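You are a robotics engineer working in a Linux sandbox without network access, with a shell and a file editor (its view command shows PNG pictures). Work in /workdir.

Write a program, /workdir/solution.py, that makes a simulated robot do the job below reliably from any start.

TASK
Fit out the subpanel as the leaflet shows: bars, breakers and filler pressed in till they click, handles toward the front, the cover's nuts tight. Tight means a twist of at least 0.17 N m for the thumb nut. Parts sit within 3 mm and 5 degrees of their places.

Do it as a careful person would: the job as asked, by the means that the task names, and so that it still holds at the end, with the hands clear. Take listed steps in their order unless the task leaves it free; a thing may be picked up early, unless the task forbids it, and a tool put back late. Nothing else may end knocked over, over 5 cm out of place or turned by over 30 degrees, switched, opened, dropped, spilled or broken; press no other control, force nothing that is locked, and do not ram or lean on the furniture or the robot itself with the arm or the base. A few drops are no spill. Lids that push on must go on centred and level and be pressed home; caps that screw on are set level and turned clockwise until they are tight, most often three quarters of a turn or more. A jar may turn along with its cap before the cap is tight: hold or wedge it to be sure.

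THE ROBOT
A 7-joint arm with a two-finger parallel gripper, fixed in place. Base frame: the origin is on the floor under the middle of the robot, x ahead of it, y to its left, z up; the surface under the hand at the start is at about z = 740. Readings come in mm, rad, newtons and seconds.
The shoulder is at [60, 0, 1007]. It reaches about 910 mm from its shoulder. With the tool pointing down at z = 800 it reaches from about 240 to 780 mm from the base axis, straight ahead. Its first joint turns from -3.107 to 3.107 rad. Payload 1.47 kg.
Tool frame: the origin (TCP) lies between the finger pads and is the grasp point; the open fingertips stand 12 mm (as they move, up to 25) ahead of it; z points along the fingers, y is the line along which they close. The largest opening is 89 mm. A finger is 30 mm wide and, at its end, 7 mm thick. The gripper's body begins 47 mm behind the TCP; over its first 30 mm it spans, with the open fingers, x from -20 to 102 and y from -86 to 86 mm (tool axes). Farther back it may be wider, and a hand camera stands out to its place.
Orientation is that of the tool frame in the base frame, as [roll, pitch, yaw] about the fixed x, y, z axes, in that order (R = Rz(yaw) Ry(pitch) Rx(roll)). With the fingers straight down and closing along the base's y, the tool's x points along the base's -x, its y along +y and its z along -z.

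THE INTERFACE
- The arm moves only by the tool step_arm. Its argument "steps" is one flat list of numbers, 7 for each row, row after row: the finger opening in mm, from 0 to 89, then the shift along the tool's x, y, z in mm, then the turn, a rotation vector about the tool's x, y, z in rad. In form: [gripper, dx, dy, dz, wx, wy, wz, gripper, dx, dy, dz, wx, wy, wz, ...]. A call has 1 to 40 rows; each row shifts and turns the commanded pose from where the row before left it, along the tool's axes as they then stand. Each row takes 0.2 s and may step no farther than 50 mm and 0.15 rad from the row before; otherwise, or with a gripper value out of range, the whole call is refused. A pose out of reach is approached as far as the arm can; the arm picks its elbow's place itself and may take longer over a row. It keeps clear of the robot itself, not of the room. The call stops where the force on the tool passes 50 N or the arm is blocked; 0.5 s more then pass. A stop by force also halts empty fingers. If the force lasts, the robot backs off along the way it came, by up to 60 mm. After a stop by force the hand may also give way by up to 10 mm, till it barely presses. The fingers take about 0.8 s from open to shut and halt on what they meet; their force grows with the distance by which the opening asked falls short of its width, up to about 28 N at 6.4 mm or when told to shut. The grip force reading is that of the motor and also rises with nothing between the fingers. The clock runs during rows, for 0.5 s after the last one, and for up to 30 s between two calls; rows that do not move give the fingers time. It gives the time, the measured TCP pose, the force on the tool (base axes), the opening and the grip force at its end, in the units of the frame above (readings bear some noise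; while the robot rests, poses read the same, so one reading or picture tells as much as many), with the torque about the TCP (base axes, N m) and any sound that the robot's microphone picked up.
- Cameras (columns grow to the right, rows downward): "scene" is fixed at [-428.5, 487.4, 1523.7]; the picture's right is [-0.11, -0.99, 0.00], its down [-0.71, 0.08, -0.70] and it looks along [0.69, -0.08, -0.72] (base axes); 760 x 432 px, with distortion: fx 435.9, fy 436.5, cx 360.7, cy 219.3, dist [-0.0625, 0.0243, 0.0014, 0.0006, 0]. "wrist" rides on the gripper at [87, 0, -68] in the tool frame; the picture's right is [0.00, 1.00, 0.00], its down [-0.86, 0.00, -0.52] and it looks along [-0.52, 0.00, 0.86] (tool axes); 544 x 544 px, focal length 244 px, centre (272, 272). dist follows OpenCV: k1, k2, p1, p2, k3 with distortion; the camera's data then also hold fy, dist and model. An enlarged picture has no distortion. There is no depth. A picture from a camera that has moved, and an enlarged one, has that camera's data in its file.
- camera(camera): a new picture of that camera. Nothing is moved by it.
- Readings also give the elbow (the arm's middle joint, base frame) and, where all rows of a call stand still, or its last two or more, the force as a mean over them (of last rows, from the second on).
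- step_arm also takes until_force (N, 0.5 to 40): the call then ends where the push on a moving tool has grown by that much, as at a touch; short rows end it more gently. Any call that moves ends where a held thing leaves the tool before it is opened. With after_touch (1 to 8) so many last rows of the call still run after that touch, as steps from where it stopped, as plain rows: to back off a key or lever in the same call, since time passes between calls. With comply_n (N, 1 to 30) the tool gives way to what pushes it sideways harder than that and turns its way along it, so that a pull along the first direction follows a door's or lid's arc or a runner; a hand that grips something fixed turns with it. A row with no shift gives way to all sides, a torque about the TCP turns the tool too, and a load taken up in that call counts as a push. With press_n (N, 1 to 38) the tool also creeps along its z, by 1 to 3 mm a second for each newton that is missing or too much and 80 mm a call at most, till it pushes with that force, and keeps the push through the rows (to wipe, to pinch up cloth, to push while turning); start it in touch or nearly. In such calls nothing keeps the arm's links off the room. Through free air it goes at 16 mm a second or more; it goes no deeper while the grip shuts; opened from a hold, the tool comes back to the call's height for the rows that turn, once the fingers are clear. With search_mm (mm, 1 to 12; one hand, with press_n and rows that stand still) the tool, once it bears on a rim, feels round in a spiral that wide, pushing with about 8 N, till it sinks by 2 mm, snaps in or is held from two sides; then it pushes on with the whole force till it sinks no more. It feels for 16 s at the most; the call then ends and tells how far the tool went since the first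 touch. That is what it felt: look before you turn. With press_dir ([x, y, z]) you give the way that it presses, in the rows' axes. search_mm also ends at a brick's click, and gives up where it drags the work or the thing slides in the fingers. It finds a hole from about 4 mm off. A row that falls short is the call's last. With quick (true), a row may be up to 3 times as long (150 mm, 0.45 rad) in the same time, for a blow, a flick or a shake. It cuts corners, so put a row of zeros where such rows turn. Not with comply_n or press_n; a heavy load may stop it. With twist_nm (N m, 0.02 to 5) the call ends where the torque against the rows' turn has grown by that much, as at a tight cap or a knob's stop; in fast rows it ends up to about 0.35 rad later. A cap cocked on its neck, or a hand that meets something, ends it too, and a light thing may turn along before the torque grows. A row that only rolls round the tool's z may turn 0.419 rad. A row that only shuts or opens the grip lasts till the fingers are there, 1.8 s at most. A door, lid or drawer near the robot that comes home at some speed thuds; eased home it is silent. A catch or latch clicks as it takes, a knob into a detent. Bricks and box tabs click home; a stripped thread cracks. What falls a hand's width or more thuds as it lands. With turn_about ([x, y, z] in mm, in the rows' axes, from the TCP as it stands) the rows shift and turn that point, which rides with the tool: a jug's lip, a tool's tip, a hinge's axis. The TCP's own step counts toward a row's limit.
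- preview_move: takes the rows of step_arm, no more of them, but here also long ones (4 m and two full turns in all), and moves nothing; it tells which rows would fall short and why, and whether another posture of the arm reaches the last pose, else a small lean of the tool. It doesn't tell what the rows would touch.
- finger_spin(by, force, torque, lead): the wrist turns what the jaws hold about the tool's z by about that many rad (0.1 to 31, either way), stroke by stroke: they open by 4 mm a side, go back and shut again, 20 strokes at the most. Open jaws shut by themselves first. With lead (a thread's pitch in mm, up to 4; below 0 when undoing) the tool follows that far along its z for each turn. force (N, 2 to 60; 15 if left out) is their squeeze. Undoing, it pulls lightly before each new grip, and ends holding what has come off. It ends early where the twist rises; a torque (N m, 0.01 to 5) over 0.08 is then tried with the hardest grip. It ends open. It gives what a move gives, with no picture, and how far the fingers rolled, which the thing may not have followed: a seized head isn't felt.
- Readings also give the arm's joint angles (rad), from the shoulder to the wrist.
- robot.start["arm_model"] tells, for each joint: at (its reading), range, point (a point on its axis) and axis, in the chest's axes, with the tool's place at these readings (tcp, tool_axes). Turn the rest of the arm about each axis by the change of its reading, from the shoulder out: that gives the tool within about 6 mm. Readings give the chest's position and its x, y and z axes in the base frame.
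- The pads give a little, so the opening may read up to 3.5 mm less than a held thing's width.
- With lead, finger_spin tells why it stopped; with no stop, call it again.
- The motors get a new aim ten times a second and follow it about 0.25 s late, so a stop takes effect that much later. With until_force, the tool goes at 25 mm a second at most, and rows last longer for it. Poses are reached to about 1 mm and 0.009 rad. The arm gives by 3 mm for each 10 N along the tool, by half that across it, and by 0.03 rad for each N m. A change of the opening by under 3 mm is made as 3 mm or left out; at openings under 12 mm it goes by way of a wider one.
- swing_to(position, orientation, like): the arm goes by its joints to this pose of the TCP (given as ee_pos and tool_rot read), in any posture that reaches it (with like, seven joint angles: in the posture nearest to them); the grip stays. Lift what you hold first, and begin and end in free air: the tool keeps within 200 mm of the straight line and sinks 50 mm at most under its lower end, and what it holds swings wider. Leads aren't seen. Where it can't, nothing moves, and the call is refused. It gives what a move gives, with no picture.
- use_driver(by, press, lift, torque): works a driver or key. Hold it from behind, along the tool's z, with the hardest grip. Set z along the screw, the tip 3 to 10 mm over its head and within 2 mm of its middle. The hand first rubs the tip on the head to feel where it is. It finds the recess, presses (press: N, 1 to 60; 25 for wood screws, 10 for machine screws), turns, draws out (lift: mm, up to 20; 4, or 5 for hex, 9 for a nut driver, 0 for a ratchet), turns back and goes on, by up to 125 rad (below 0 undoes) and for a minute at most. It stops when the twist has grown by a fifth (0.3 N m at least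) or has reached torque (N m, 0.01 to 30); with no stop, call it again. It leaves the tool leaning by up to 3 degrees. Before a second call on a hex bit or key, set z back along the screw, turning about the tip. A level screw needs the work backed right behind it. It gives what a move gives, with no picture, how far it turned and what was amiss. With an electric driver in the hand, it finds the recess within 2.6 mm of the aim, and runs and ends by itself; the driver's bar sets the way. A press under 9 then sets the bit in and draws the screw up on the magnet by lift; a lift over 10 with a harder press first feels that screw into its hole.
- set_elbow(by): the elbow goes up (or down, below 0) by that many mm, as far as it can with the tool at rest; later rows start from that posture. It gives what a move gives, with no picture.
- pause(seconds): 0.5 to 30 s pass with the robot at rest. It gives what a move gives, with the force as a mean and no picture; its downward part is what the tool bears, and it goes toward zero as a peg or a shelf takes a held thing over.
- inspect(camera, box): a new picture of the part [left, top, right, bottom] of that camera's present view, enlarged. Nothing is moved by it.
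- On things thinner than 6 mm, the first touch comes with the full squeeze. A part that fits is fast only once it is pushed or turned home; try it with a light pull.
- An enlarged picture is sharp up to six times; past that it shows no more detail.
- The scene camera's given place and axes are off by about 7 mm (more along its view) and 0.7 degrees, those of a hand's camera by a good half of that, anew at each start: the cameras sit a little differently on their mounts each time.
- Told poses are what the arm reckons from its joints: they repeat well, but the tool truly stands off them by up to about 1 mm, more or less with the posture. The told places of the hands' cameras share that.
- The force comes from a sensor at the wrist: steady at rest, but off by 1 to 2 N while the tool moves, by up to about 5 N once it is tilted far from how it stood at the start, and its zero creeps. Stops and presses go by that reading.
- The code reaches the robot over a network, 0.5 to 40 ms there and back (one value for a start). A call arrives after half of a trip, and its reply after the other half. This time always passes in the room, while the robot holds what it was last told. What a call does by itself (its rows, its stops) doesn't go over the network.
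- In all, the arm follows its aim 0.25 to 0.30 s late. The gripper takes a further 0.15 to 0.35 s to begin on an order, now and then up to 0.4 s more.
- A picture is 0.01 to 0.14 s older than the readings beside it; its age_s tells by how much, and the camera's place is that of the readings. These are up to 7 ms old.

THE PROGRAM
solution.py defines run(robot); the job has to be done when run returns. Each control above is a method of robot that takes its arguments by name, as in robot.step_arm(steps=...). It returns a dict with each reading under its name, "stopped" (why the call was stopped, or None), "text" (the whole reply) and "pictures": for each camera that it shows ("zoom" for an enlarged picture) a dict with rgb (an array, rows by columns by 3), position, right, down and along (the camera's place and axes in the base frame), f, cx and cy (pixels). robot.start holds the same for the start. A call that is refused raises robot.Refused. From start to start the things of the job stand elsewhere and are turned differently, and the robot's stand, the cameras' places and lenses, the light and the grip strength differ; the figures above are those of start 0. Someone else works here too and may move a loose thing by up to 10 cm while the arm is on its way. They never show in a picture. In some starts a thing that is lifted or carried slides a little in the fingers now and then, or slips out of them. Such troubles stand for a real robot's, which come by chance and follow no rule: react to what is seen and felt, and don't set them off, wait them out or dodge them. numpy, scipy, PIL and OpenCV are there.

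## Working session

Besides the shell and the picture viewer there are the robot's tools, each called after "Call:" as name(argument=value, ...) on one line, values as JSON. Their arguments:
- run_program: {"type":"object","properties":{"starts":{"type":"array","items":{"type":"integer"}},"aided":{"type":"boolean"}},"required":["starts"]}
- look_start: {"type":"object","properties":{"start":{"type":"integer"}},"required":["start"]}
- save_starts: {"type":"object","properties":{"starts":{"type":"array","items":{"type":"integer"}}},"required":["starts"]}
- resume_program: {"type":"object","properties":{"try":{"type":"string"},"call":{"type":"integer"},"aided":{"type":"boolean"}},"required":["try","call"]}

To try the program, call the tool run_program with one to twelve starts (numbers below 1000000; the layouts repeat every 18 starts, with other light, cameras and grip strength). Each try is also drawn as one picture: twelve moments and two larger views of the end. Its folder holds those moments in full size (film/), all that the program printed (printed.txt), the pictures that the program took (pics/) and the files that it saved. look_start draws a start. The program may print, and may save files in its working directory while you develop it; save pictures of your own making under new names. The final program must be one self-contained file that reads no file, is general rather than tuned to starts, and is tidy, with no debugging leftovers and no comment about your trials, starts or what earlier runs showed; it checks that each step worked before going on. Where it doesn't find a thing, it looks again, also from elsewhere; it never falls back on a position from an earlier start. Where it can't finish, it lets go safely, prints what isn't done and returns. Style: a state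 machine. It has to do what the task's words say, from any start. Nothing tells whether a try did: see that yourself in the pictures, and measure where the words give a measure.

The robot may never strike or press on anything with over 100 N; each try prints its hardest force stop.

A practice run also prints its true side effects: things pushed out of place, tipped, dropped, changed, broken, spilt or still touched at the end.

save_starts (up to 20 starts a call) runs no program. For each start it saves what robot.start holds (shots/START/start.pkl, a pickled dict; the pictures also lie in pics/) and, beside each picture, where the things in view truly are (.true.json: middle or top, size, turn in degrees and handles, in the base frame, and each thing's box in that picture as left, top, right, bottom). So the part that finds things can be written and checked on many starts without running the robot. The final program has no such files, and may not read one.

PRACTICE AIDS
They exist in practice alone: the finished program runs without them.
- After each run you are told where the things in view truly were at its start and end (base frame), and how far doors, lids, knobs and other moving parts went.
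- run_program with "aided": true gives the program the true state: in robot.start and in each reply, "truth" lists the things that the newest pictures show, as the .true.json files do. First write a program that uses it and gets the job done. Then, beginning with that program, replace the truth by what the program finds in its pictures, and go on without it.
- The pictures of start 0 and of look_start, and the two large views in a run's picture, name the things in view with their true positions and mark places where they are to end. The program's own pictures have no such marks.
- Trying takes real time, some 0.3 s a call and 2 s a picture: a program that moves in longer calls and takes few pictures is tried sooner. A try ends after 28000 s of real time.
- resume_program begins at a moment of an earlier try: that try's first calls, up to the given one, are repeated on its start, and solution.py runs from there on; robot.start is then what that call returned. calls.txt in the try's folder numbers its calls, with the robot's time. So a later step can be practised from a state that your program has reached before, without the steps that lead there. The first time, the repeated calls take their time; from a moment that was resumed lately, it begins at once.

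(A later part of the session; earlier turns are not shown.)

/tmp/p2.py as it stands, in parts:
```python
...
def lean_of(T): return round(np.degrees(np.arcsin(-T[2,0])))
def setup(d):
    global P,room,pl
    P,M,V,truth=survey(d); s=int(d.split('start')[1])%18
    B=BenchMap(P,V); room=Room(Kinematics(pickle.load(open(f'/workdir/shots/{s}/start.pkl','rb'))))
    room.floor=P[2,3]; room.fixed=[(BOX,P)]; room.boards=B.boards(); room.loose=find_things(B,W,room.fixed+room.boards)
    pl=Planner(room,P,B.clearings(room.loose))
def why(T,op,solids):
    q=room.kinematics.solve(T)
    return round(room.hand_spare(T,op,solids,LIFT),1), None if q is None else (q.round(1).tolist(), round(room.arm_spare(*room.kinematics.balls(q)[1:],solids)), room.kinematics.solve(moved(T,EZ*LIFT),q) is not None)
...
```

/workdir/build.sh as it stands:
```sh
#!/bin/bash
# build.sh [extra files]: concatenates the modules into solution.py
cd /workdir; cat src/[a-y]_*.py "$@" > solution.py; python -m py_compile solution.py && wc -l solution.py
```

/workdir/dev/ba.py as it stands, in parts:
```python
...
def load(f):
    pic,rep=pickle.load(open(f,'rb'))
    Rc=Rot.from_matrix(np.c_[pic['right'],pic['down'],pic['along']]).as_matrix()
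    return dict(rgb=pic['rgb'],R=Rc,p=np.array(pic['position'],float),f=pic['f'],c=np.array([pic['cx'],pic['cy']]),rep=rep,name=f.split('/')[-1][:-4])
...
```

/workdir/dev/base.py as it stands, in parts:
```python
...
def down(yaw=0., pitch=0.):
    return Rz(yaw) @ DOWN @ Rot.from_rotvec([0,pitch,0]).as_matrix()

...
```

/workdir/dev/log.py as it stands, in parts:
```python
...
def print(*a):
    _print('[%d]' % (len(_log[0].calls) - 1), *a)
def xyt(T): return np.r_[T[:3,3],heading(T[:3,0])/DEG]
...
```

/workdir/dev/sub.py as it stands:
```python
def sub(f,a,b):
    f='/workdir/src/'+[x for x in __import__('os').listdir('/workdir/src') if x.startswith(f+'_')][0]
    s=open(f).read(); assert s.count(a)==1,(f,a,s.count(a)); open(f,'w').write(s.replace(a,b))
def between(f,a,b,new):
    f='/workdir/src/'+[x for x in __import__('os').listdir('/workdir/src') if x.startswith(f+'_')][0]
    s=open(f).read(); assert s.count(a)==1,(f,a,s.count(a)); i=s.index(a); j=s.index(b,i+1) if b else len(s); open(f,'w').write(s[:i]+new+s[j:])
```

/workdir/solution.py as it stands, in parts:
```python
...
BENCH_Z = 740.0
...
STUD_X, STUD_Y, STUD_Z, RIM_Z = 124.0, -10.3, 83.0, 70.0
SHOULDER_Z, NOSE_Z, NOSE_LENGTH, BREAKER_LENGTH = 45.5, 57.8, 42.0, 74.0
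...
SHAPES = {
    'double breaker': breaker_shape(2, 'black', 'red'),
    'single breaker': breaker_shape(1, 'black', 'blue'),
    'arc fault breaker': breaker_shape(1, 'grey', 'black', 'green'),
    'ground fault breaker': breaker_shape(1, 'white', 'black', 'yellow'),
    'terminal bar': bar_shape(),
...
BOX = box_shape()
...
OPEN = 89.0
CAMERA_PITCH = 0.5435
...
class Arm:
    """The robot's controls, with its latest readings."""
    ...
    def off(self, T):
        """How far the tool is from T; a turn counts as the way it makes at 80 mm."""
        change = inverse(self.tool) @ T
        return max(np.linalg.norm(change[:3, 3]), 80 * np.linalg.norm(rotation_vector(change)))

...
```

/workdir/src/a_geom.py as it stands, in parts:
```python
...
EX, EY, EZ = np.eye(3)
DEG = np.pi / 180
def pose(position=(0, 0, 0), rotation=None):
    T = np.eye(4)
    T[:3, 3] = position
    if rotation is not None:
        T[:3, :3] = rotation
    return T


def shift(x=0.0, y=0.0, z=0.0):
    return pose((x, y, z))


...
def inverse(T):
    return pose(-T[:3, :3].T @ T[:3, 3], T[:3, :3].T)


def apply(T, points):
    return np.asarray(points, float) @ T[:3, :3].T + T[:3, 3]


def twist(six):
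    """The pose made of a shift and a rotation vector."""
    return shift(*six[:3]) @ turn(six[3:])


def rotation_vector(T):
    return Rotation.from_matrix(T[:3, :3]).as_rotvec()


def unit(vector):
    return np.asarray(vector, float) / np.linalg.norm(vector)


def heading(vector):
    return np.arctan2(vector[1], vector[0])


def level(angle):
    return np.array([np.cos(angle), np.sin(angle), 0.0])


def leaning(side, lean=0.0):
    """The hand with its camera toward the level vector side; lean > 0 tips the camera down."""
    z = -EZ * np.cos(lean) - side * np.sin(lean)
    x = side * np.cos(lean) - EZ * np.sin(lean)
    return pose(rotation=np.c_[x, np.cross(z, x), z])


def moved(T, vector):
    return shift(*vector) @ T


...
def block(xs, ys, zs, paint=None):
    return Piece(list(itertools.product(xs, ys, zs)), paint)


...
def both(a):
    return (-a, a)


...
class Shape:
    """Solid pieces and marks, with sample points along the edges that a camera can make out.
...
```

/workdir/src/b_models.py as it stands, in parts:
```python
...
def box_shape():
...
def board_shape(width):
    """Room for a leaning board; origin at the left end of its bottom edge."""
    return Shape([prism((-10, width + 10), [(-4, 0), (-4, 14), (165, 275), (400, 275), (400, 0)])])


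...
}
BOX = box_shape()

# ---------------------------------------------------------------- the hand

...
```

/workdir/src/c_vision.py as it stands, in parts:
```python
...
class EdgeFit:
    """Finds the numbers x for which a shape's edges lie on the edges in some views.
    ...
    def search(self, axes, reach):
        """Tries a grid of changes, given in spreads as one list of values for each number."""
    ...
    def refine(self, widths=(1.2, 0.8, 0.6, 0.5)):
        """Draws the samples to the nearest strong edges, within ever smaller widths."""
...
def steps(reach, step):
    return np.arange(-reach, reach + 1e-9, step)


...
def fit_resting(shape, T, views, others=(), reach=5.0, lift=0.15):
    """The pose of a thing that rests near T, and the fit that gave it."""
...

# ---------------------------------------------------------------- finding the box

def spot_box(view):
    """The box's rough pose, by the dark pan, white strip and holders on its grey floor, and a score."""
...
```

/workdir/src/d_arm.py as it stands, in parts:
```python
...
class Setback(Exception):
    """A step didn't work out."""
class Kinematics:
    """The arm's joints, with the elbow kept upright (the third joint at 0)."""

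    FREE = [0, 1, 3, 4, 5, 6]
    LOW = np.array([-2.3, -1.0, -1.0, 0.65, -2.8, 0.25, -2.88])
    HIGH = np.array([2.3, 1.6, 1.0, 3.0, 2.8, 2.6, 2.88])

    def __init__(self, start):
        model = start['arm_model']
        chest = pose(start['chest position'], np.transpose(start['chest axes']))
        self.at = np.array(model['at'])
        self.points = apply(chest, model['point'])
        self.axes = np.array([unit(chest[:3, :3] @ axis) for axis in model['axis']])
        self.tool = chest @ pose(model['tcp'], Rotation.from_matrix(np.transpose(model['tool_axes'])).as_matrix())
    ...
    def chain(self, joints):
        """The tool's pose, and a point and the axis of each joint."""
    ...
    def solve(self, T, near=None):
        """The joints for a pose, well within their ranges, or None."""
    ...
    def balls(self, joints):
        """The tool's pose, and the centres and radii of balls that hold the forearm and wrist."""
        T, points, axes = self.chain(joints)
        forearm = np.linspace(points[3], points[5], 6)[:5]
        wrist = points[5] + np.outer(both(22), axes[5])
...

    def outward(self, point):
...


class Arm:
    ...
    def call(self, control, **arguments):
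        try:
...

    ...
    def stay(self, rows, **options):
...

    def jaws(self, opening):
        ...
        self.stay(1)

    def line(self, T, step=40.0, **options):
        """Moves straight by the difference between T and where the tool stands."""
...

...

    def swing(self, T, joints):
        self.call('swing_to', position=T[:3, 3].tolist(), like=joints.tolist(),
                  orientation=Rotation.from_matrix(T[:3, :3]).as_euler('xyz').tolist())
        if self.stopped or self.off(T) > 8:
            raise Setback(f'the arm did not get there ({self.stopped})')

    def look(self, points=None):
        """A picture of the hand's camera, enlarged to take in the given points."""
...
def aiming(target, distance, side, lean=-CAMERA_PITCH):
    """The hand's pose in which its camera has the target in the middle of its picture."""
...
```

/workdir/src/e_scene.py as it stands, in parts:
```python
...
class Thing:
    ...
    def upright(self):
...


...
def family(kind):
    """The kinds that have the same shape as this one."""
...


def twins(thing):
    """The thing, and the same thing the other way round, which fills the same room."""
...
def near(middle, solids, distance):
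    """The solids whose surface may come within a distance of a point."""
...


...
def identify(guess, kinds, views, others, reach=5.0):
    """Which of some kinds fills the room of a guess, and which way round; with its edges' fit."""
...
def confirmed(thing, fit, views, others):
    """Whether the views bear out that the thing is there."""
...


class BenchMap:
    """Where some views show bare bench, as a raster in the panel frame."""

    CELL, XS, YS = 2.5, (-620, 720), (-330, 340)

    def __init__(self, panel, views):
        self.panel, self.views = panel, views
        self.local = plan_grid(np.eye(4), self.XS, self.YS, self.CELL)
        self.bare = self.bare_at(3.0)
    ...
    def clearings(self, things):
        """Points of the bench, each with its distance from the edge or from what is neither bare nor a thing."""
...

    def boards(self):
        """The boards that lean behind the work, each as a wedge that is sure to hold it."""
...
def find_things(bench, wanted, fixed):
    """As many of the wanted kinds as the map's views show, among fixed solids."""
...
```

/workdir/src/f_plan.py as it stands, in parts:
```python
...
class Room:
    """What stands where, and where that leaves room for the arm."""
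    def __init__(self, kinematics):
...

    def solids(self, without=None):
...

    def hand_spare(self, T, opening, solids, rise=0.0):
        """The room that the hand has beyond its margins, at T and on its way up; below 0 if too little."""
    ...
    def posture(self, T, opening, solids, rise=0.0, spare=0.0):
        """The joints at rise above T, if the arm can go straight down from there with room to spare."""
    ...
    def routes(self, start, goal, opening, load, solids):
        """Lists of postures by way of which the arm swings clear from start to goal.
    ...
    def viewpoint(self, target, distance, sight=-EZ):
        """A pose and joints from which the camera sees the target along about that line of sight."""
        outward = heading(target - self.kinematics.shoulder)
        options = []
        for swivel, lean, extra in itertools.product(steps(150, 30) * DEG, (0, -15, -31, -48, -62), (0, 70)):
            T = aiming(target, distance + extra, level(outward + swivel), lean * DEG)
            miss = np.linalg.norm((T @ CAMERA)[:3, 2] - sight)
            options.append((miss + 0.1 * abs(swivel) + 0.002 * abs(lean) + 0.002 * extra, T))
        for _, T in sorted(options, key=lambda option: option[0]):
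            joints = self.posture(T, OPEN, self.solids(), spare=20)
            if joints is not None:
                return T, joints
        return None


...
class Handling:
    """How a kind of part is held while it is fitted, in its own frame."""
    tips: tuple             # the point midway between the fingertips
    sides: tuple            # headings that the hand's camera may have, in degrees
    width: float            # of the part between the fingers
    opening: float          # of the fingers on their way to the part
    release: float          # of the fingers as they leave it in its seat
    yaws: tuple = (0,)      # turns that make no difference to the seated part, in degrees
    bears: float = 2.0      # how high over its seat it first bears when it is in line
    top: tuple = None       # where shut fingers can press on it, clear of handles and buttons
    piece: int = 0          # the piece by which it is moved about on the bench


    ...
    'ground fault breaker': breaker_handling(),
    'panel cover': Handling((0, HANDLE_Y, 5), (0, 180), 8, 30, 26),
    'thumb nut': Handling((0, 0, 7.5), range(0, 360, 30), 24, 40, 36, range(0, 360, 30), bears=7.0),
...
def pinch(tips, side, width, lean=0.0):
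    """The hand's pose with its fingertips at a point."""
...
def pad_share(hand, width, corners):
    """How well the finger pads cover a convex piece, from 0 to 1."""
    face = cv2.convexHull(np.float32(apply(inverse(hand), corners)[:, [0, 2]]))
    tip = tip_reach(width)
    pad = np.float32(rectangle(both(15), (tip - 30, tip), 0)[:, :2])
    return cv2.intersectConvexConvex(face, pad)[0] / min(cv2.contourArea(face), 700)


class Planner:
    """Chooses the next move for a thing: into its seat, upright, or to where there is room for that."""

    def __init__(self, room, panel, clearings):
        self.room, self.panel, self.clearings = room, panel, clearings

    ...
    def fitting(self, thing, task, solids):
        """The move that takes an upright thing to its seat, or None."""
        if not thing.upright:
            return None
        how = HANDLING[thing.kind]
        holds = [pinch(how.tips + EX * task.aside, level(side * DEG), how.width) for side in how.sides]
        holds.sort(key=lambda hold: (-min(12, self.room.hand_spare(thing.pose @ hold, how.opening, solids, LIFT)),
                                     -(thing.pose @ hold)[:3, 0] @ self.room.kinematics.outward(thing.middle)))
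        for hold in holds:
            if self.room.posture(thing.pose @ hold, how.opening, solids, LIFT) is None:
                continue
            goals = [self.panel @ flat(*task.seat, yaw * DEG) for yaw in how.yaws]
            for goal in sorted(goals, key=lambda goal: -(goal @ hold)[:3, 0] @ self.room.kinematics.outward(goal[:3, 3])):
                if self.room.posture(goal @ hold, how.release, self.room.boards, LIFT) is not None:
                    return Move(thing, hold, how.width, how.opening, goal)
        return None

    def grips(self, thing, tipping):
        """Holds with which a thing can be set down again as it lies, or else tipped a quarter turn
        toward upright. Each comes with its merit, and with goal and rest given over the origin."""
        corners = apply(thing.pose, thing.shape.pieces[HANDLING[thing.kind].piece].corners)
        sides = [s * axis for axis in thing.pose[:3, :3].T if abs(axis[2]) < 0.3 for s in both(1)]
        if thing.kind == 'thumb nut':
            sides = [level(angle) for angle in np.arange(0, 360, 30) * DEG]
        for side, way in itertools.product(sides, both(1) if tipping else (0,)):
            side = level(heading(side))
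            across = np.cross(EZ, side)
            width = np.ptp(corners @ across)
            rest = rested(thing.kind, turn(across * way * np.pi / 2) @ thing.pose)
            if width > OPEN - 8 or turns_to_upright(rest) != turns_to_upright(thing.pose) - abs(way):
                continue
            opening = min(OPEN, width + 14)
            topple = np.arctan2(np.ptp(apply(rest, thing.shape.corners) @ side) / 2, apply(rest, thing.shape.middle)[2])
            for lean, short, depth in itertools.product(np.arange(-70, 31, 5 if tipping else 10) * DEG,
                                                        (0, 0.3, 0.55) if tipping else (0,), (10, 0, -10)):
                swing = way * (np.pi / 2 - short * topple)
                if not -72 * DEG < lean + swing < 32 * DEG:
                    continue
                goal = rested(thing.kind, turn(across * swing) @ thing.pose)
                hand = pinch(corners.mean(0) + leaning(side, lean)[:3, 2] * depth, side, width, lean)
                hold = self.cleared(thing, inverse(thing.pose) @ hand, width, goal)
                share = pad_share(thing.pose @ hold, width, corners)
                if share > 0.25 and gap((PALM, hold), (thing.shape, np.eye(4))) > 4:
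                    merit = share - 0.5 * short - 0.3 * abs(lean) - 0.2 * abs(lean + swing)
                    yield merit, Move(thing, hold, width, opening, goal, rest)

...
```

```bash
cd /workdir; python - <<'E'
exec(open('/workdir/dev/sub.py').read())
sub('d',"0.25, -2.88]","0.25, -2.93]")
sub('d',"2.6, 2.88]","2.6, 2.93]")
sub('f',"/ min(cv2.contourArea(face), 700)","/ np.prod(np.minimum(cv2.minAreaRect(face)[1], 28))")
sub('f',"    piece: int = 0 ","    leans: tuple = (0,)     # that the hand may have, in degrees\n    piece: int = 0 ")
sub('f',"8, 30, 26),","8, 30, 26, leans=(0, -12, 12, -24, 24)),")
between('f',"        holds = [pinch(how.tips","            if self.room.posture(thing.pose @ hold, how.opening",'''        options = []
        for side, lean in itertools.product(np.multiply(how.sides, DEG), np.multiply(how.leans, DEG)):
            hold = pinch(how.tips + EX * task.aside + EZ * 15 * np.sin(abs(lean)), level(side), how.width, lean)
            hand = thing.pose @ hold
            options.append((min(12, self.room.hand_spare(hand, how.opening, solids, LIFT)) - 100 * abs(lean)
                            + hand[:3, 0] @ self.room.kinematics.outward(thing.middle), hold))
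        for _, hold in sorted(options, key=lambda option: -option[0]):
''')
sub('f','''            for lean, short, depth in itertools.product(np.arange(-70, 31, 5 if tipping else 10) * DEG,
                                                        (0, 0.3, 0.55) if tipping else (0,), (10, 0, -10)):''','''            offset = max(np.ptp(corners @ side) / 2 - 18, 0)
            variants = [(0, 0), (0.3, 0), (0.55, 0)] if tipping else {(0, 0), (0, offset), (0, -offset)}
            for lean, depth, (short, along) in itertools.product(
                    np.arange(-70, 31, 5 if tipping else 10) * DEG, (10, 0, -10), variants):''')
sub('f',"hand = pinch(corners.mean(0) + leaning(side, lean)[:3, 2] * depth, side, width, lean)","hand = pinch(corners.mean(0) + side * along + leaning(side, lean)[:3, 2] * depth, side, width, lean)")
sub('f',"merit = share - 0.5 * short - 0.3 * abs(lean) - 0.2 * abs(lean + swing)","merit = share - 0.5 * short - 0.3 * abs(lean) - 0.2 * abs(lean + swing) - 0.015 * abs(along)")
sub('f',"share > 0.25","share > 0.24")
E
python /tmp/p.py 012_start{0,2,3,4,5,6,7,8}
```

```text
012_start0
   left termi: lean 0->0 w16 share 0.90 [ -49. -171.]->[ 518. -142.] 0.6s
   left termi: lean -60->12 w80 share 0.45 [ 520. -150.]->[ 520. -150.] 0.1s
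   right term: lean 0->0 w16 share 0.93 [  49. -150.]->[ 522. -158.] 0.7s
   right term: lean -60->12 w80 share 0.45 [ 520. -150.]->[ 520. -150.] 0.1s
   double bre: lean 0->0 w74 share 1.15 [374.  77.]->[431.  43.] 0.9s
   double bre: lean 15->-64 w74 share 1.15 [460.  60.]->[490.  60.] 0.3s
012_start2
   left termi: lean -55->17 w80 share 0.39 [-134. -156.]->[-110. -180.] 0.1s
   right term: lean 15->-57 w80 share 0.28 [ 132. -167.]->[ 490. -150.] 0.1s
   single bre: lean 15->-69 w74 share 0.70 [288.  37.]->[280.   0.] 0.2s
012_start3
   left termi: lean 0->0 w16 share 0.95 [  29. -158.]->[-507. -123.] 0.6s
   left termi: lean 15->-57 w80 share 0.25 [-500. -120.]->[-500. -120.] 0.1s
   right term: lean 0->0 w16 share 0.96 [ -74. -167.]->[-507. -123.] 0.6s
   right term: lean 15->-57 w80 share 0.25 [-500. -120.]->[-500. -120.] 0.1s
   double bre: lean 10->10 w50 share 1.15 [380. 109.]->[ 520. -120.] 0.6s
   ground fau: lean 25->-65 w74 share 0.78 [393. -67.]->[400. -60.] 0.2s
   single bre: lean 20->-64 w74 share 0.75 [295.  87.]->[370. -30.] 0.3s
012_start4
   left termi: lean 0->0 w80 share 0.97 [  48. -150.]->[  10. -180.] 0.4s
   single bre: lean 20->-64 w74 share 0.74 [302. 123.]->[ 520. -120.] 0.2s
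   single bre: lean 0->0 w74 share 0.97 [286. -34.]->[257. -24.] 0.8s
   single bre: lean 25->-65 w74 share 0.80 [280.  -0.]->[ 370. -150.] 0.2s
012_start5
   right term: lean -50->22 w80 share 0.32 [  90. -163.]->[ 340. -180.] 0.1s
   ground fau: lean 25->-65 w74 share 0.76 [382. -34.]->[370.  -0.] 0.2s
012_start6
   right term: lean -60->12 w80 share 0.48 [ 131. -169.]->[ 130. -180.] 0.1s
   double bre OTHER: lean 10->10 w25 share 1.11 [306. 106.]->[ 340. -180.] 2.4s
   double bre: lean -20->-20 w46 share 0.67 [379. 107.]->[ 450. -182.] 2.1s
   double bre: lean 15->-64 w74 share 1.15 [ 460. -150.]->[ 460. -150.] 0.3s
   arc fault : lean -10->-10 w25 share 1.13 [203. 105.]->[ 100. -180.] 0.7s
   ground fau: lean 0->0 w25 share 1.15 [374.   1.]->[250.   0.] 0.4s
012_start7
   right term: lean -60->12 w80 share 0.45 [ -60. -188.]->[ -80. -180.] 0.2s
   double bre: lean 0->-70 w74 share 1.15 [438. -30.]->[ 490. -150.] 0.5s
   filler in slot 8: NO PLAN 0.3 r=389
012_start8
   left termi: lean -55->17 w80 share 0.39 [ -56. -178.]->[ 400. -150.] 0.1s
   right term: lean 0->0 w16 share 0.83 [  46. -166.]->[ 408. -151.] 0.7s
   right term: lean -50->22 w80 share 0.32 [ 400. -150.]->[ 400. -150.] 0.1s
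   arc fault : lean 0->0 w74 share 0.97 [190.  45.]->[ 369. -162.] 0.8s
   arc fault : lean 25->-65 w74 share 0.80 [ 400. -150.]->[ 400. -150.] 0.1s
```

```bash
cd /workdir; sed -i "/^setup('012_start0')/,\$d" /tmp/p2.py; cat /tmp/p2.py - > /tmp/p3.py <<'E'
setup('012_start7')
th=[t for t in room.loose if 'filler' in t.kind][0]; room.loose=[th]; room.fixed+=[(SHAPES[t.kind],P@shift(*t.seat)) for t in TASKS[:-1]]
seen=set()
for me,m in sorted(pl.grips(th,False),key=lambda g:-g[0]):
    T=th.pose@m.hold; k=(lean_of(T),round(heading((inverse(P)@T)[:3,1])/DEG))
    if k not in seen and abs(k[0])<45: seen.add(k); print(round(me,2),k,round(m.width),why(T,m.opening,room.solids(th)))
E
python /tmp/p3.py | sed 's/np.float64//g'
```

```text
0.83 (0, -97) 28 ((-10.9), ([0.7, 0.1, 0.0, 2.5, 0.0, 0.5, 1.6], 82, True))
0.83 (0, 83) 28 ((-10.9), ([0.7, 0.1, 0.0, 2.5, 0.0, 0.5, -1.5], 82, True))
0.83 (0, -7) 6 ((-8.2), ([0.7, 0.1, 0.0, 2.5, 0.0, 0.5, 0.0], 82, True))
0.83 (0, 173) 6 ((7.1), None)
0.55 (10, -97) 28 ((-0.1), ([0.7, 0.1, 0.0, 2.5, 0.4, 0.5, 1.2], 83, True))
0.55 (10, 83) 28 ((-11.9), ([0.8, 0.1, 0.0, 2.5, -0.3, 0.5, -1.2], 80, True))
0.55 (-10, -97) 28 ((-11.9), ([0.8, 0.1, 0.0, 2.5, -0.3, 0.5, 2.0], 80, True))
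0.55 (-10, 83) 28 ((-0.1), ([0.7, 0.1, 0.0, 2.5, 0.4, 0.5, -1.9], 83, True))
0.55 (-10, -7) 6 ((11.4), None)
0.55 (-10, 173) 6 ((0.4), None)
0.55 (10, -7) 6 ((-26.7), ([0.7, 0.2, 0.0, 2.4, 0.0, 0.7, 0.0], 73, True))
0.55 (10, 173) 6 ((19.5), None)
0.34 (20, -97) 28 ((-1.3), ([0.6, 0.2, 0.0, 2.5, 0.6, 0.6, 0.9], 79, True))
0.34 (20, 83) 28 ((-0.7), ([0.9, 0.2, 0.0, 2.5, -0.6, 0.7, -0.9], 73, True))
0.34 (-20, -97) 28 ((-0.7), ([0.9, 0.2, 0.0, 2.5, -0.6, 0.7, 2.2], 73, True))
0.34 (-20, 83) 28 ((-1.3), ([0.6, 0.2, 0.0, 2.5, 0.6, 0.6, -2.2], 79, True))
0.29 (20, -7) 6 ((-0.7), ([0.7, 0.3, 0.0, 2.2, 0.0, 1.0, 0.0], 57, True))
0.29 (20, 173) 6 ((18.4), None)
0.29 (-20, -7) 6 ((18.4), None)
0.29 (-20, 173) 6 ((-0.7), None)
0.19 (-30, -97) 28 ((-6.6), ([0.9, 0.2, 0.0, 2.4, -0.7, 0.8, 2.4], 61, True))
0.19 (30, -97) 28 ((-2.8), ([0.5, 0.2, 0.0, 2.4, 0.8, 0.8, 0.7], 70, True))
0.19 (-30, 83) 28 ((-2.8), ([0.5, 0.2, 0.0, 2.4, 0.8, 0.8, -2.4], 70, True))
0.19 (30, 83) 28 ((-6.6), ([0.9, 0.2, 0.0, 2.4, -0.7, 0.8, -0.7], 61, True))
0.13 (-40, -97) 28 ((-13.3), ([1.0, 0.3, 0.0, 2.3, -0.8, 1.0, 2.6], 44, True))
0.13 (-40, 83) 28 ((-3.3), ([0.4, 0.3, 0.0, 2.4, 0.9, 0.9, -2.6], 57, True))
0.09 (-30, -7) 6 ((17.9), None)
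0.09 (-30, 173) 6 ((-6.7), None)
0.09 (30, -7) 6 ((-8.3), ([0.7, 0.5, 0.0, 2.0, 0.0, 1.2, 0.0], 37, True))
0.09 (30, 173) 6 ((17.9), None)
-0.04 (-40, -7) 6 ((23.0), None)
-0.04 (-40, 173) 6 ((-14.5), None)
```

```bash
cd /workdir; head -c 900 runs/009_start1/calls.txt; echo; python - <<'E'
import pickle,glob,numpy as np
np.set_printoptions(precision=2,suppress=True)
for f in sorted(glob.glob('/workdir/runs/009_start1/*.pkl')+glob.glob('/workdir/runs/011_start1/*.pkl')):
    rep=pickle.load(open(f,'rb'))[1]
    print(f[-14:],rep.get('joint angles'),rep.get('ee_pos'))
E
```

```text
1 5.3 s swing_to
2 8.1 s step_arm
3 9.1 s step_arm
4 9.8 s step_arm
5 11.8 s step_arm
6 12.5 s step_arm
7 14.9 s step_arm
8 15.6 s step_arm
9 16.4 s step_arm
10 18.4 s step_arm
11 19.1 s step_arm
12 20.7 s step_arm
13 21.7 s step_arm
14 22.4 s step_arm
15 24.2 s step_arm
16 25.0 s step_arm
17 26.5 s step_arm
18 28.3 s step_arm
19 29.0 s step_arm
20 31.0 s step_arm
21 31.7 s step_arm
22 33.3 s step_arm
23 34.6 s step_arm
24 35.4 s step_arm
25 37.5 s step_arm
26 37.5 s inspect
27 38.3 s step_arm
28 40.5 s step_arm
29 42.0 s step_arm
30 43.2 s step_arm
31 44.4 s step_arm
32 44.4 s inspect
33 45.7 s step_arm
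34 47.7 s step_arm
35 49.3 s step_arm
36 49.3 s inspect
37 51.8 s step_arm
38 53.4 s step_arm
39 53.4 s inspect
40 55.4 s step_arm
41 57.4 s step_arm
42 57.4 s inspect
43 59.2 s step_arm

tart1/held.pkl None None
art1/held2.pkl None None
start1/pre.pkl None None
start1/rel.pkl None None
start1/t57.pkl None None
t1/barheld.pkl None None
rt1/barpre.pkl None None
start1/cov.pkl None None
t1/covheld.pkl None None
rt1/covpre.pkl None None
start1/end.pkl None None
1_start1/f.pkl None None
t1/filheld.pkl None None
rt1/filpre.pkl None None
```

```bash
cd /workdir; python - <<'E'
exec(open('/workdir/dev/sub.py').read())
between('d','''    """The arm's joints, with the elbow kept''','''    def __init__(self, start):''','''    """The arm's joints, in postures with the elbow about upright."""

    LOW = np.array([-2.3, -1.0, -1.0, 0.65, -2.2, -0.8, -2.93])
    HIGH = np.array([2.3, 1.6, 1.0, 3.0, 2.2, 2.6, 2.93])

''')
between('d','''        if near is None:
            joints = np.array([heading''','''    def balls(''','''        if near is None:
            joints = np.array([heading(T[:3, 3] - 200 * T[:3, 2] - self.shoulder), 0.2, 0, 1.7, 0, 1.2, 0])
            joints[6] = heading(self.chain(joints)[0][:3, :3].T @ T[:3, 0])
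        else:
            joints = np.array(near, float)
        for step in range(30):
            now, points, axes = self.chain(joints)
            error = np.r_[(T - now)[:3, 3] / 300, cv2.Rodrigues(T[:3, :3] @ now[:3, :3].T)[0].ravel()]
            if near is None and step == 5:
                joints[6] = (joints[6] + np.pi) % (2 * np.pi) - np.pi
            if np.abs(error).max() < 1e-3 and step > 5:
                return joints if ((joints > self.LOW) & (joints < self.HIGH)).all() else None
            excess = joints[6] - np.clip(joints[6], -2.8, 2.8)
            wish = -np.array([0, 0, joints[2], 0, joints[4], 0, excess]) * (step < 12)
            ease = np.array([1, 1, 0.05, 1, 0.5, 1, 0.005 if excess and step >= 5 else 1])
            J = np.vstack([np.cross(axes, now[:3, 3] - points).T / 300, axes.T])
            change = wish + ease * (J.T @ np.linalg.solve(J * ease @ J.T + 1e-5 * np.eye(6), error - J @ wish))
            joints += change * min(1, 0.6 / (np.abs(change).max() + 1e-9))
        return None

''')
E
python /tmp/p3.py | sed 's/np.float64//g' | head -22; cat /tmp/p2.py - > /tmp/p4.py <<'E'
setup('012_start7'); K=room.kinematics; t=time.time()
for r in (330,450,600,720,750,780):
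    print(r,[None if (q:=K.solve(moved(leaning(level(a*DEG)),K.shoulder*(1,1,0)+(r,0,800)))) is None else q[[2,6]].round(2).tolist() for a in (0,150,165,172,180,190)])
print(time.time()-t)
E
python /tmp/p4.py
```

```text
0.83 (0, -97) 28 ((-10.9), ([0.7, 0.1, 0.0, 2.5, 0.0, 0.5, 1.6], 82, True))
0.83 (0, 83) 28 ((-10.9), ([0.7, 0.1, 0.0, 2.5, 0.0, 0.5, -1.5], 82, True))
0.83 (0, -7) 6 ((-8.2), ([0.7, 0.1, 0.0, 2.5, 0.0, 0.5, 0.0], 82, True))
0.83 (0, 173) 6 ((7.1), None)
0.55 (10, -97) 28 ((-0.1), ([0.6, 0.1, 0.0, 2.5, 0.4, 0.5, 1.2], 83, True))
0.55 (10, 83) 28 ((-11.9), ([0.8, 0.1, -0.0, 2.5, -0.3, 0.5, -1.2], 80, True))
0.55 (-10, -97) 28 ((-11.9), ([0.8, 0.1, -0.0, 2.5, -0.3, 0.5, 2.0], 80, True))
0.55 (-10, 83) 28 ((-0.1), ([0.6, 0.1, 0.0, 2.5, 0.4, 0.5, -1.9], 83, True))
0.55 (-10, -7) 6 ((11.4), ([0.7, 0.1, -0.0, 2.7, -0.0, 0.2, 0.1], 96, True))
0.55 (-10, 173) 6 ((0.4), None)
0.55 (10, -7) 6 ((-26.7), ([0.7, 0.2, 0.0, 2.4, 0.0, 0.7, 0.0], 73, True))
0.55 (10, 173) 6 ((19.5), None)
0.34 (20, -97) 28 ((-1.3), ([0.6, 0.2, 0.0, 2.5, 0.6, 0.6, 0.9], 79, True))
0.34 (20, 83) 28 ((-0.7), ([0.9, 0.2, -0.0, 2.5, -0.6, 0.7, -0.9], 73, True))
0.34 (-20, -97) 28 ((-0.7), ([0.9, 0.2, -0.0, 2.5, -0.6, 0.7, 2.2], 73, True))
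0.34 (-20, 83) 28 ((-1.3), ([0.6, 0.2, 0.0, 2.5, 0.6, 0.6, -2.2], 79, True))
0.29 (20, -7) 6 ((-0.7), ([0.7, 0.3, 0.0, 2.2, 0.0, 1.0, 0.0], 57, True))
0.29 (20, 173) 6 ((18.4), ([1.1, 0.1, -0.2, 2.8, 0.5, -0.1, 2.8], 110, True))
0.29 (-20, -7) 6 ((18.4), ([1.0, 0.1, -0.2, 2.8, 0.4, -0.1, -0.2], 109, True))
0.29 (-20, 173) 6 ((-0.7), None)
0.19 (-30, -97) 28 ((-6.6), ([1.0, 0.2, -0.0, 2.4, -0.7, 0.8, 2.4], 61, True))
0.19 (30, -97) 28 ((-2.8), ([0.5, 0.2, 0.0, 2.4, 0.8, 0.8, 0.7], 70, True))
330 [[-0.0, -0.0], [-0.0, -2.62], [-0.1, -2.86], None, None, [0.23, 2.92]]
450 [[0.0, -0.0], [0.0, -2.62], [0.12, -2.85], [0.31, -2.91], None, [-0.26, 2.9]]
600 [[0.0, -0.0], [0.0, -2.62], [0.11, -2.82], [0.29, -2.86], [0.48, -2.9], [-0.24, 2.85]]
720 [None, None, None, None, None, None]
750 [None, None, None, None, None, None]
780 [None, None, None, None, None, None]
0.08572649955749512
```

```bash
cd /workdir; python - <<'E'
exec(open('/workdir/dev/sub.py').read())
sub('d','''    def swing(self, T, joints):''','''    def settle(self, T, point=(0, 0, 0), within=0.3):
        """Goes to T in free air and corrects till a point of the tool's frame is where it belongs."""
        if self.off(T) > within:
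            self.line(T)
        for _ in range(4):
            error = apply(T, point) - apply(self.tool, point)
            if self.stopped or np.linalg.norm(error) < within:
                break
            self.line(moved(self.tool, error))
        if self.stopped or self.off(T) > 5:
            raise Setback(f'the hand did not get there ({self.stopped})')

    def sink(self, T, step, force=4.0):
        """Goes down to T unless it touches something on the way; tells whether it did."""
        self.line(T, step, until_force=force)
        return bool(self.stopped)

    def press(self, force, rows=8, **options):
        """Pushes straight down."""
        self.stay(rows, press_n=force, press_dir=(-self.tool[2, :3]).tolist(), **options)

    def swing(self, T, joints):''')
E
cat > src/g_job.py <<'E'


# ---------------------------------------------------------------- the job

SURVEY_POINTS = ((-330, 0), (-130, -160), (120, -160), (330, -160), (500, -110),
                 (480, 80), (330, 30), (190, 70), (-100, 90))
MOST_SETBACKS, MOST_MOVES = 8, 12


class Job:
    """The state machine. Each state does one step, checks it, and returns the next state."""

    def __init__(self, robot):
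        self.arm = Arm(robot)
        self.room = Room(self.arm.kinematics)
        self.todo = list(TASKS)
        self.panel = self.planner = self.thing = self.move = None
        self.held = None            # the pose of the thing in the fingers, in the tool's frame
        self.setbacks = self.moves = 0

    def run(self):
        state = self.find_box
        while state:
            try:
                state = state()
            except Setback as setback:
                print(f'Setback in {state.__name__}: {setback}')
                self.setbacks += 1
                state = self.recover if self.setbacks <= MOST_SETBACKS else self.give_up

    @property
    def task(self):
        return self.todo[0]

    @property
    def how(self):
        return HANDLING[self.task.kind]

    # ---- moving and looking

    def travel(self, T, joints=None):
        """Swings through free air to T."""
        arm, kinematics = self.arm, self.arm.kinematics
        joints = kinematics.solve(T) if joints is None else joints
        if joints is None:
            raise Setback('a pose is out of reach')
        load = None if self.held is None else (self.move.thing.shape, self.held)
        solids = self.room.solids(self.move.thing if load else None)
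        start, trouble = arm.joints, 'there is no clear way for the arm'
        for vias in self.room.routes(start, joints, arm.opening, load, solids):
            try:
                for via in vias:
                    arm.swing(kinematics.chain(via)[0], via)
                return arm.swing(T, joints)
            except Setback as setback:
                trouble = str(setback)
                print('  swing trouble', trouble)  #dbg
                if np.abs(arm.joints - start).max() > 0.02:
                    break
        raise Setback(trouble)

    def view(self, target, distance, sight=-EZ, points=None):
        """A list with a picture of the target; an empty one if the camera can't get there."""
        found = self.room.viewpoint(target, distance, sight)
        if found is None:
            return []
        self.travel(*found)
        return [self.arm.look(points)]

    def rise(self, height=LIFT):
        self.arm.settle(moved(self.arm.tool, EZ * height), within=5)

    def check_grip(self):
        if not -4.5 < self.arm.opening - self.move.width < 3:
            raise Setback(f'the {self.move.thing.kind} is not in the fingers as it should be')

    # ---- states: getting to know the bench

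    def find_box(self):
        arm = self.arm
        arm.jaws(OPEN)
        foot = arm.kinematics.shoulder * (1, 1, 0) + EZ * BENCH_Z
        ahead = heading(arm.tool[:3, 3] - foot) / 2
        for swivel in (0, 0.7, -0.7, 1.4, -1.4):
            for view in self.view(foot + level(ahead + swivel) * 480, 510):
                rough, score = spot_box(view)
                if score > 0.6:
                    self.panel = rough
                    return self.calibrate
        raise Setback('the box is not in sight')

    def calibrate(self):
        """Measures the box, and with it how the camera sits on the hand."""
        arm, room = self.arm, self.room
        room.fixed, room.boards = [(BOX, self.panel)], [(board_shape(1100), self.panel @ shift(-550, 135))]
        frame = apply(self.panel, block(both(150), both(104), (15, RIM_Z)).corners)
        views = self.view(self.panel[:3, 3], 340, points=frame)
        rough = fit_resting(BOX, self.panel, views, reach=14, lift=10)[0]
        for target, distance, side, lean in (
                ((0, 0, 30), 300, 0, 0), ((0, 0, 30), 320, -45, 0), ((0, 0, 0), 260, 0, -CAMERA_PITCH),
                ((170, -30, 0), 350, 90, -CAMERA_PITCH), ((-170, -30, 0), 350, 90, -CAMERA_PITCH),
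                ((0, 0, 0), 260, 180, -CAMERA_PITCH), ((0, 0, 30), 300, 180, 0), ((0, 0, 30), 320, -135, 0)):
            T = aiming(apply(rough, target), distance, rough[:3, :3] @ level(side * DEG), lean)
            joints = room.posture(T, OPEN, room.solids())
            if joints is not None:
                self.travel(T, joints)
                views.append(arm.look(frame))
        panel, mount, misfit = calibrate(rough, views)
        print('calibrated', xyt(panel), mount[:3, 3], misfit, len(views))  #dbg
        if len(views) < 5 or misfit > 1.5:
            raise Setback('the views of the box do not agree')
        self.panel, arm.mount = panel, mount
        room.fixed, room.floor = [(BOX, panel)], panel[2, 3]
        self.planner = Planner(room, panel)
        return self.survey

    def survey(self):
        """Finds the parts that are still to be fitted. A repeated survey looks from other places."""
        room = self.room
        self.arm.jaws(OPEN)
        aside = level(2.4 * self.setbacks) * 35 * bool(self.setbacks)
        views = [view for x, y in SURVEY_POINTS
                 for view in self.view(apply(self.panel, aside + (x, y, 0)), 400 - 30 * (self.setbacks % 3))]
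        bench = BenchMap(self.panel, views)
        room.boards = bench.boards()
        room.loose = find_things(bench, [task.kind for task in self.todo], room.fixed + room.boards)
        room.stand = room.stand or [(STAND, moved(thing.pose, -EZ * COVER_STAND))
                                    for thing in room.loose if thing.kind == 'panel cover']
        self.planner.clearings = bench.clearings(room.loose)
        print('survey', len(views), len(room.boards), len(room.loose), 'of', len(self.todo))  #dbg
        return self.choose

    def choose(self):
        if not self.todo:
            return self.finish
        things = [thing for thing in self.room.loose if thing.kind == self.task.kind]
        if not things:
            raise Setback(f'no {self.task.kind} is in sight')
        self.thing = min(things, key=lambda thing: (
            not thing.upright, np.linalg.norm(thing.middle - self.arm.kinematics.shoulder)))
        return self.study

    def study(self):
        """Makes sure of what the chosen thing is, how it lies and what stands round it."""
        thing, room = self.thing, self.room
        self.arm.jaws(OPEN)
        across = thing.pose[:3, 1 if thing.upright else 2]
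        distance = 200 + thing.shape.radius
        views = [view for s in both(1) for view in self.view(thing.middle, distance, unit(0.6 * s * across - EZ))]
        found, fit = identify(thing, family(thing.kind), views, room.solids(thing))
        print('study', found.kind, found.upright, found.middle - thing.middle, round(fit.support, 2), [round(float((screw_match if 'bar' in thing.kind else paint_match)(Thing(k, t.pose), views, room.solids(thing))), 2) for k in family(thing.kind) for t in twins(found)])  #dbg
        if not confirmed(found, fit, views, room.solids(thing)):
            raise Setback(f'the {thing.kind} is not where it was')
        thing.kind, thing.pose = found.kind, found.pose
        for other in room.loose:
            if other is not thing and np.linalg.norm(other.middle - thing.middle) < 180:
                if has_gone(other, views, room.solids(other)):
                    raise Setback(f'the {other.kind} is not where it was')
        return self.plan if thing.kind == self.task.kind else self.choose

    def plan(self):
        self.moves += 1
        self.move = self.planner.plan(self.thing, self.task) if self.moves <= MOST_MOVES else None
        if self.move is None:
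            raise Setback(f'there is no way to take the {self.thing.kind}')
        m = self.move; print('plan', m.thing.kind, 'final' if m.rest is None else apply(inverse(self.panel), m.rest[:3, 3]), 'from', apply(inverse(self.panel), m.thing.middle), 'lean', [round(np.degrees(np.arcsin(-(T @ m.hold)[2, 0]))) for T in (m.thing.pose, m.goal)], round(m.width))  #dbg
        return self.approach

    # ---- states: moving a thing

    def approach(self):
        """Goes above the thing and takes a last look at it."""
        arm, move, thing = self.arm, self.move, self.move.thing
        others = self.room.solids(thing)
        hand = thing.pose @ move.hold
        self.travel(moved(hand, EZ * LIFT), self.room.posture(hand, move.opening, [], LIFT))
        views = [arm.look(surroundings(thing))]
        T, fit = fit_resting(*thing.solid, views, near(thing.middle, others, 130), 3.0)
        print('  hover', apply(T, thing.shape.middle) - thing.middle, round(fit.support, 2), round(fit.seen), arm.joints)  #dbg
        if not confirmed(Thing(thing.kind, T), fit, views, others):
            raise Setback(f'the {thing.kind} is not where it was')
        thing.pose = moved(thing.pose, T[:3, 3] - thing.pose[:3, 3]) if thing.kind == 'thumb nut' else T
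        return self.take

    def take(self):
        arm, move, thing = self.arm, self.move, self.move.thing
        hand = thing.pose @ move.hold
        arm.jaws(move.opening)
        arm.settle(moved(hand, EZ * LIFT), within=1)
        if arm.sink(moved(hand, EZ * 12), 8, 6):
            raise Setback(f'the hand met something on its way to the {thing.kind}')
        arm.settle(moved(hand, EZ * 12), within=0.5)
        arm.sink(hand, 3, 6)
        if arm.off(hand) > 3:
            raise Setback(f'the hand met something at the {thing.kind}')
        arm.jaws(0)
        error = inverse(arm.tool) @ thing.pose @ move.hold
        print('  take', error[:3, 3], rotation_vector(error) * 1e3, arm.opening, arm.force, arm.joints)  #dbg
        self.check_grip()
        self.held = slipped((error[0, 3], error[2, 3], rotation_vector(error)[1])) @ inverse(move.hold)
        arm.line(moved(arm.tool, EZ * 10), 4)
        self.rise(LIFT - 10)
        return self.carry

    def carry(self):
        """Brings the thing above its goal and measures how it sits in the fingers."""
        arm, move = self.arm, self.move
        self.check_grip()
        hand = move.goal @ inverse(self.held)
        self.travel(moved(hand, EZ * LIFT), self.room.posture(move.goal @ move.hold, move.opening, [], LIFT))
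        self.check_grip()
        view = arm.look(surroundings(Thing(move.thing.kind, arm.tool @ self.held)))
        slip, fit = fit_held(move.thing.shape, self.held, view)
        print('  held', slip * (1, 1, 1e3), round(fit.support, 2), round(fit.seen), arm.opening, arm.joints)  #dbg
        return self.lower if move.rest is None else self.set_down

    def set_down(self):
        arm, move = self.arm, self.move
        hand = move.goal @ inverse(self.held)
        arm.settle(moved(hand, EZ * LIFT), within=1)
        if not arm.sink(moved(hand, EZ * 12), 8, 5):
            arm.sink(moved(hand, -EZ * 6), 1.5, 2.5)
        height = arm.tool[2, 3] - hand[2, 3]
        print('  set down', height, arm.force, arm.joints)  #dbg
        self.check_grip()
        if height > 8:
            raise Setback(f'something is in the way of the {move.thing.kind}')
        arm.jaws(move.opening)
        arm.stay(3)
        move.thing.pose, self.held = move.rest, None
        arm.line(moved(arm.tool, EZ * 10), 4)
        self.rise(LIFT - 10)
        return self.study

    # ---- states: fitting a part

    def height(self):
        """How far the held part is above its seat."""
        return (self.arm.tool @ self.held - self.move.goal)[2, 3]

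    def lower(self):
        """Lowers the part in line with its seat till it bears."""
        arm, task = self.arm, self.task
        hand, foot = self.move.goal @ inverse(self.held), self.held[:3, 3]
        arm.settle(moved(hand, EZ * LIFT), foot, 1)
        for height in (64, 18) if 'breaker' in task.kind else (18,):
            if arm.sink(moved(hand, EZ * height), 8, 5):
                break
            arm.settle(moved(hand, EZ * height), foot)
            print('  line', (inverse(self.move.goal) @ arm.tool @ self.held)[:3, 3], rotation_vector(inverse(self.move.goal) @ arm.tool @ self.held) * 1e3)  #dbg
        else:
            arm.sink(moved(hand, -EZ * 4), 2)
        print('  bears', (inverse(self.move.goal) @ arm.tool @ self.held)[:3, 3], arm.force, arm.clicked)  #dbg
        bears = NOSE_Z - self.how.tips[2] if task.hemmed_in else self.how.bears
        if self.height() > bears + 2.5:
            arm.press(10, 2, search_mm=4)
            print('  search', (inverse(self.move.goal) @ arm.tool @ self.held)[:3, 3], arm.force, arm.clicked, arm.stopped)  #dbg
        self.check_grip()
        if self.height() > bears + 2.5:
            raise Setback(f'the {task.name} does not go in')
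        if task.hemmed_in:
            return self.push
        return {'panel cover': self.rest_cover, 'thumb nut': self.screw}.get(task.kind, self.click)

    def press_home(self):
        """Presses ever harder till there is a click, and eases off. Tells whether it clicked."""
        arm = self.arm
        for force in (22, 29, 37):
            arm.press(force)
            clicked = arm.clicked
            print('  press', force, clicked, apply(inverse(self.move.goal), arm.tool[:3, 3]), arm.force, arm.opening)  #dbg
            if clicked:
                break
        arm.press(1.5, 5)
        print('  eased', apply(inverse(self.move.goal), arm.tool[:3, 3]), arm.force)  #dbg
        return clicked

    def click(self):
        if self.press_home():
            return self.let_go
        if self.how.top is None:
            raise Setback(f'the {self.task.name} did not click')
        return self.push

    def push(self):
        """Lets go of a part that sits in its place and presses on its top with shut fingers."""
        arm, goal = self.arm, self.move.goal
        self.release()
        arm.jaws(0)
        side = self.panel[:3, 0 if self.task.kind == 'terminal bar' else 1]
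        hand = pinch(apply(goal, self.how.top), side, 0)
        self.travel(moved(hand, EZ * LIFT))
        if not arm.sink(moved(hand, EZ * 16), 8, 5):
            arm.settle(moved(hand, EZ * 16), within=0.5)
            arm.sink(moved(hand, -EZ * 4), 2)
        print('  push bears', arm.tool[2, 3] - hand[2, 3])  #dbg
        clicked = arm.tool[2, 3] - hand[2, 3] < 12 and self.press_home()
        self.rise()
        if not clicked:
            raise Setback(f'the {self.task.name} did not click')
        return self.tick_off

    def rest_cover(self):
        self.arm.press(3)
        print('  cover', self.height(), self.arm.force)  #dbg
        if self.height() > 3:
            raise Setback('the cover does not lie on the box')
        return self.let_go

    def screw(self):
        """Runs the nut down its stud till the twist shows that it is tight."""
        arm = self.arm
        for _ in range(5):
            arm.call('finger_spin', by=20, force=20, torque=0.3, lead=1.0)
            print('  spin', self.height(), arm.force, arm.opening, arm.stopped, arm.joints)  #dbg
            if arm.stopped:
                break
        if 'torque' not in str(arm.stopped) or self.height() > 3:
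            raise Setback(f'the {self.task.name} did not come tight')
        return self.let_go

    def release(self):
        self.arm.jaws(self.how.release)
        self.held = None
        self.arm.line(moved(self.arm.tool, EZ * 15), 5)
        self.rise(LIFT - 15)

    def let_go(self):
        self.release()
        return self.tick_off

    def tick_off(self):
        self.room.loose.remove(self.thing)
        self.room.fixed.append((self.thing.shape, self.move.goal))
        print(f'Done: {self.todo.pop(0).name}')
        self.setbacks = self.moves = 0
        return self.choose

    # ---- states: when things go wrong, and the end

    def recover(self):
        return self.give_up  #dbg

    def give_up(self):
        print('Not done: ' + ', '.join(task.name for task in self.todo))

    def finish(self):
        print('The subpanel is fitted out.')


def run(robot):
    Job(robot).run()
E
python - <<'E'
exec(open('/workdir/dev/sub.py').read())
sub('f',"def __init__(self, room, panel, clearings):\n        self.room, self.panel, self.clearings = room, panel, clearings","def __init__(self, room, panel):\n        self.room, self.panel, self.clearings = room, panel, None")
sub('b',"BOX = box_shape()\n","BOX = box_shape()\nSTAND = Shape([block(both(165), both(120), (0, COVER_STAND))])\n")
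sub('e',"class BenchMap:",'''def has_gone(thing, views, others):
    """Whether the views have the thing's place in sight, but not the thing."""
    fit = fit_resting(*thing.solid, views, near(thing.middle, others, 130), 4.0)[1]
    if fit.support < 0.33: print('   other', thing.kind, round(fit.support, 2), round(fit.seen))  #dbg
    return fit.seen > 25 and fit.support < 0.2


def surroundings(thing, margin=12):
    """Points round a thing, for a picture of it."""
    shape = thing.shape
    return apply(thing.pose, list(itertools.product(*zip(shape.low - margin, shape.high + margin))))


class BenchMap:''')
sub('c',"# ---------------------------------------------------------------- finding the box",'''def slipped(x):
    """How a thing can move between the pads: along the tool's x and z, and about its y."""
    return twist((x[0], 0, x[1], 0, x[2], 0))


def fit_held(shape, held, view):
    """How far a thing has slipped from its pose held in the tool's frame, and the fit that gave it."""
    to_camera = inverse(view.camera) @ view.tool
    fit = EdgeFit(shape, [view], lambda x, _: to_camera @ slipped(x) @ held, (3, 3, 0.05), margin=2.0)
    fit.search([steps(2, 0.2), steps(2, 0.2), steps(2, 0.4)], 12).refine()
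    return fit.x, fit


# ---------------------------------------------------------------- finding the box''')
E
sed -i 's/pl=Planner(room,P,B.clearings(room.loose))/pl=Planner(room,P); pl.clearings=B.clearings(room.loose)/' /tmp/p.py /tmp/p2.py; python /tmp/p.py 012_start{6,7}; ./build.sh dev/log.py
```

```text
012_start6
   right term: lean -60->12 w80 share 0.48 [ 131. -169.]->[ 130. -180.] 0.2s
   double bre OTHER: lean 10->10 w25 share 1.11 [306. 106.]->[ 340. -180.] 3.1s
   double bre: lean -20->-20 w46 share 0.67 [379. 107.]->[ 450. -182.] 2.7s
   double bre: lean 15->-64 w74 share 1.15 [ 460. -150.]->[ 460. -150.] 0.4s
   arc fault : lean 10->10 w25 share 1.13 [203. 105.]->[ 100. -180.] 0.9s
   ground fau: lean 0->0 w25 share 1.15 [374.   1.]->[250.   0.] 0.5s
012_start7
   right term: lean -60->12 w80 share 0.45 [ -60. -188.]->[ -80. -180.] 0.2s
   double bre: lean 0->-70 w74 share 1.15 [438. -30.]->[ 490. -150.] 0.6s
   filler in : lean -10->-10 w6 share 0.63 [  21. -149.]->[ 250. -120.] 0.3s
1755 solution.py
```

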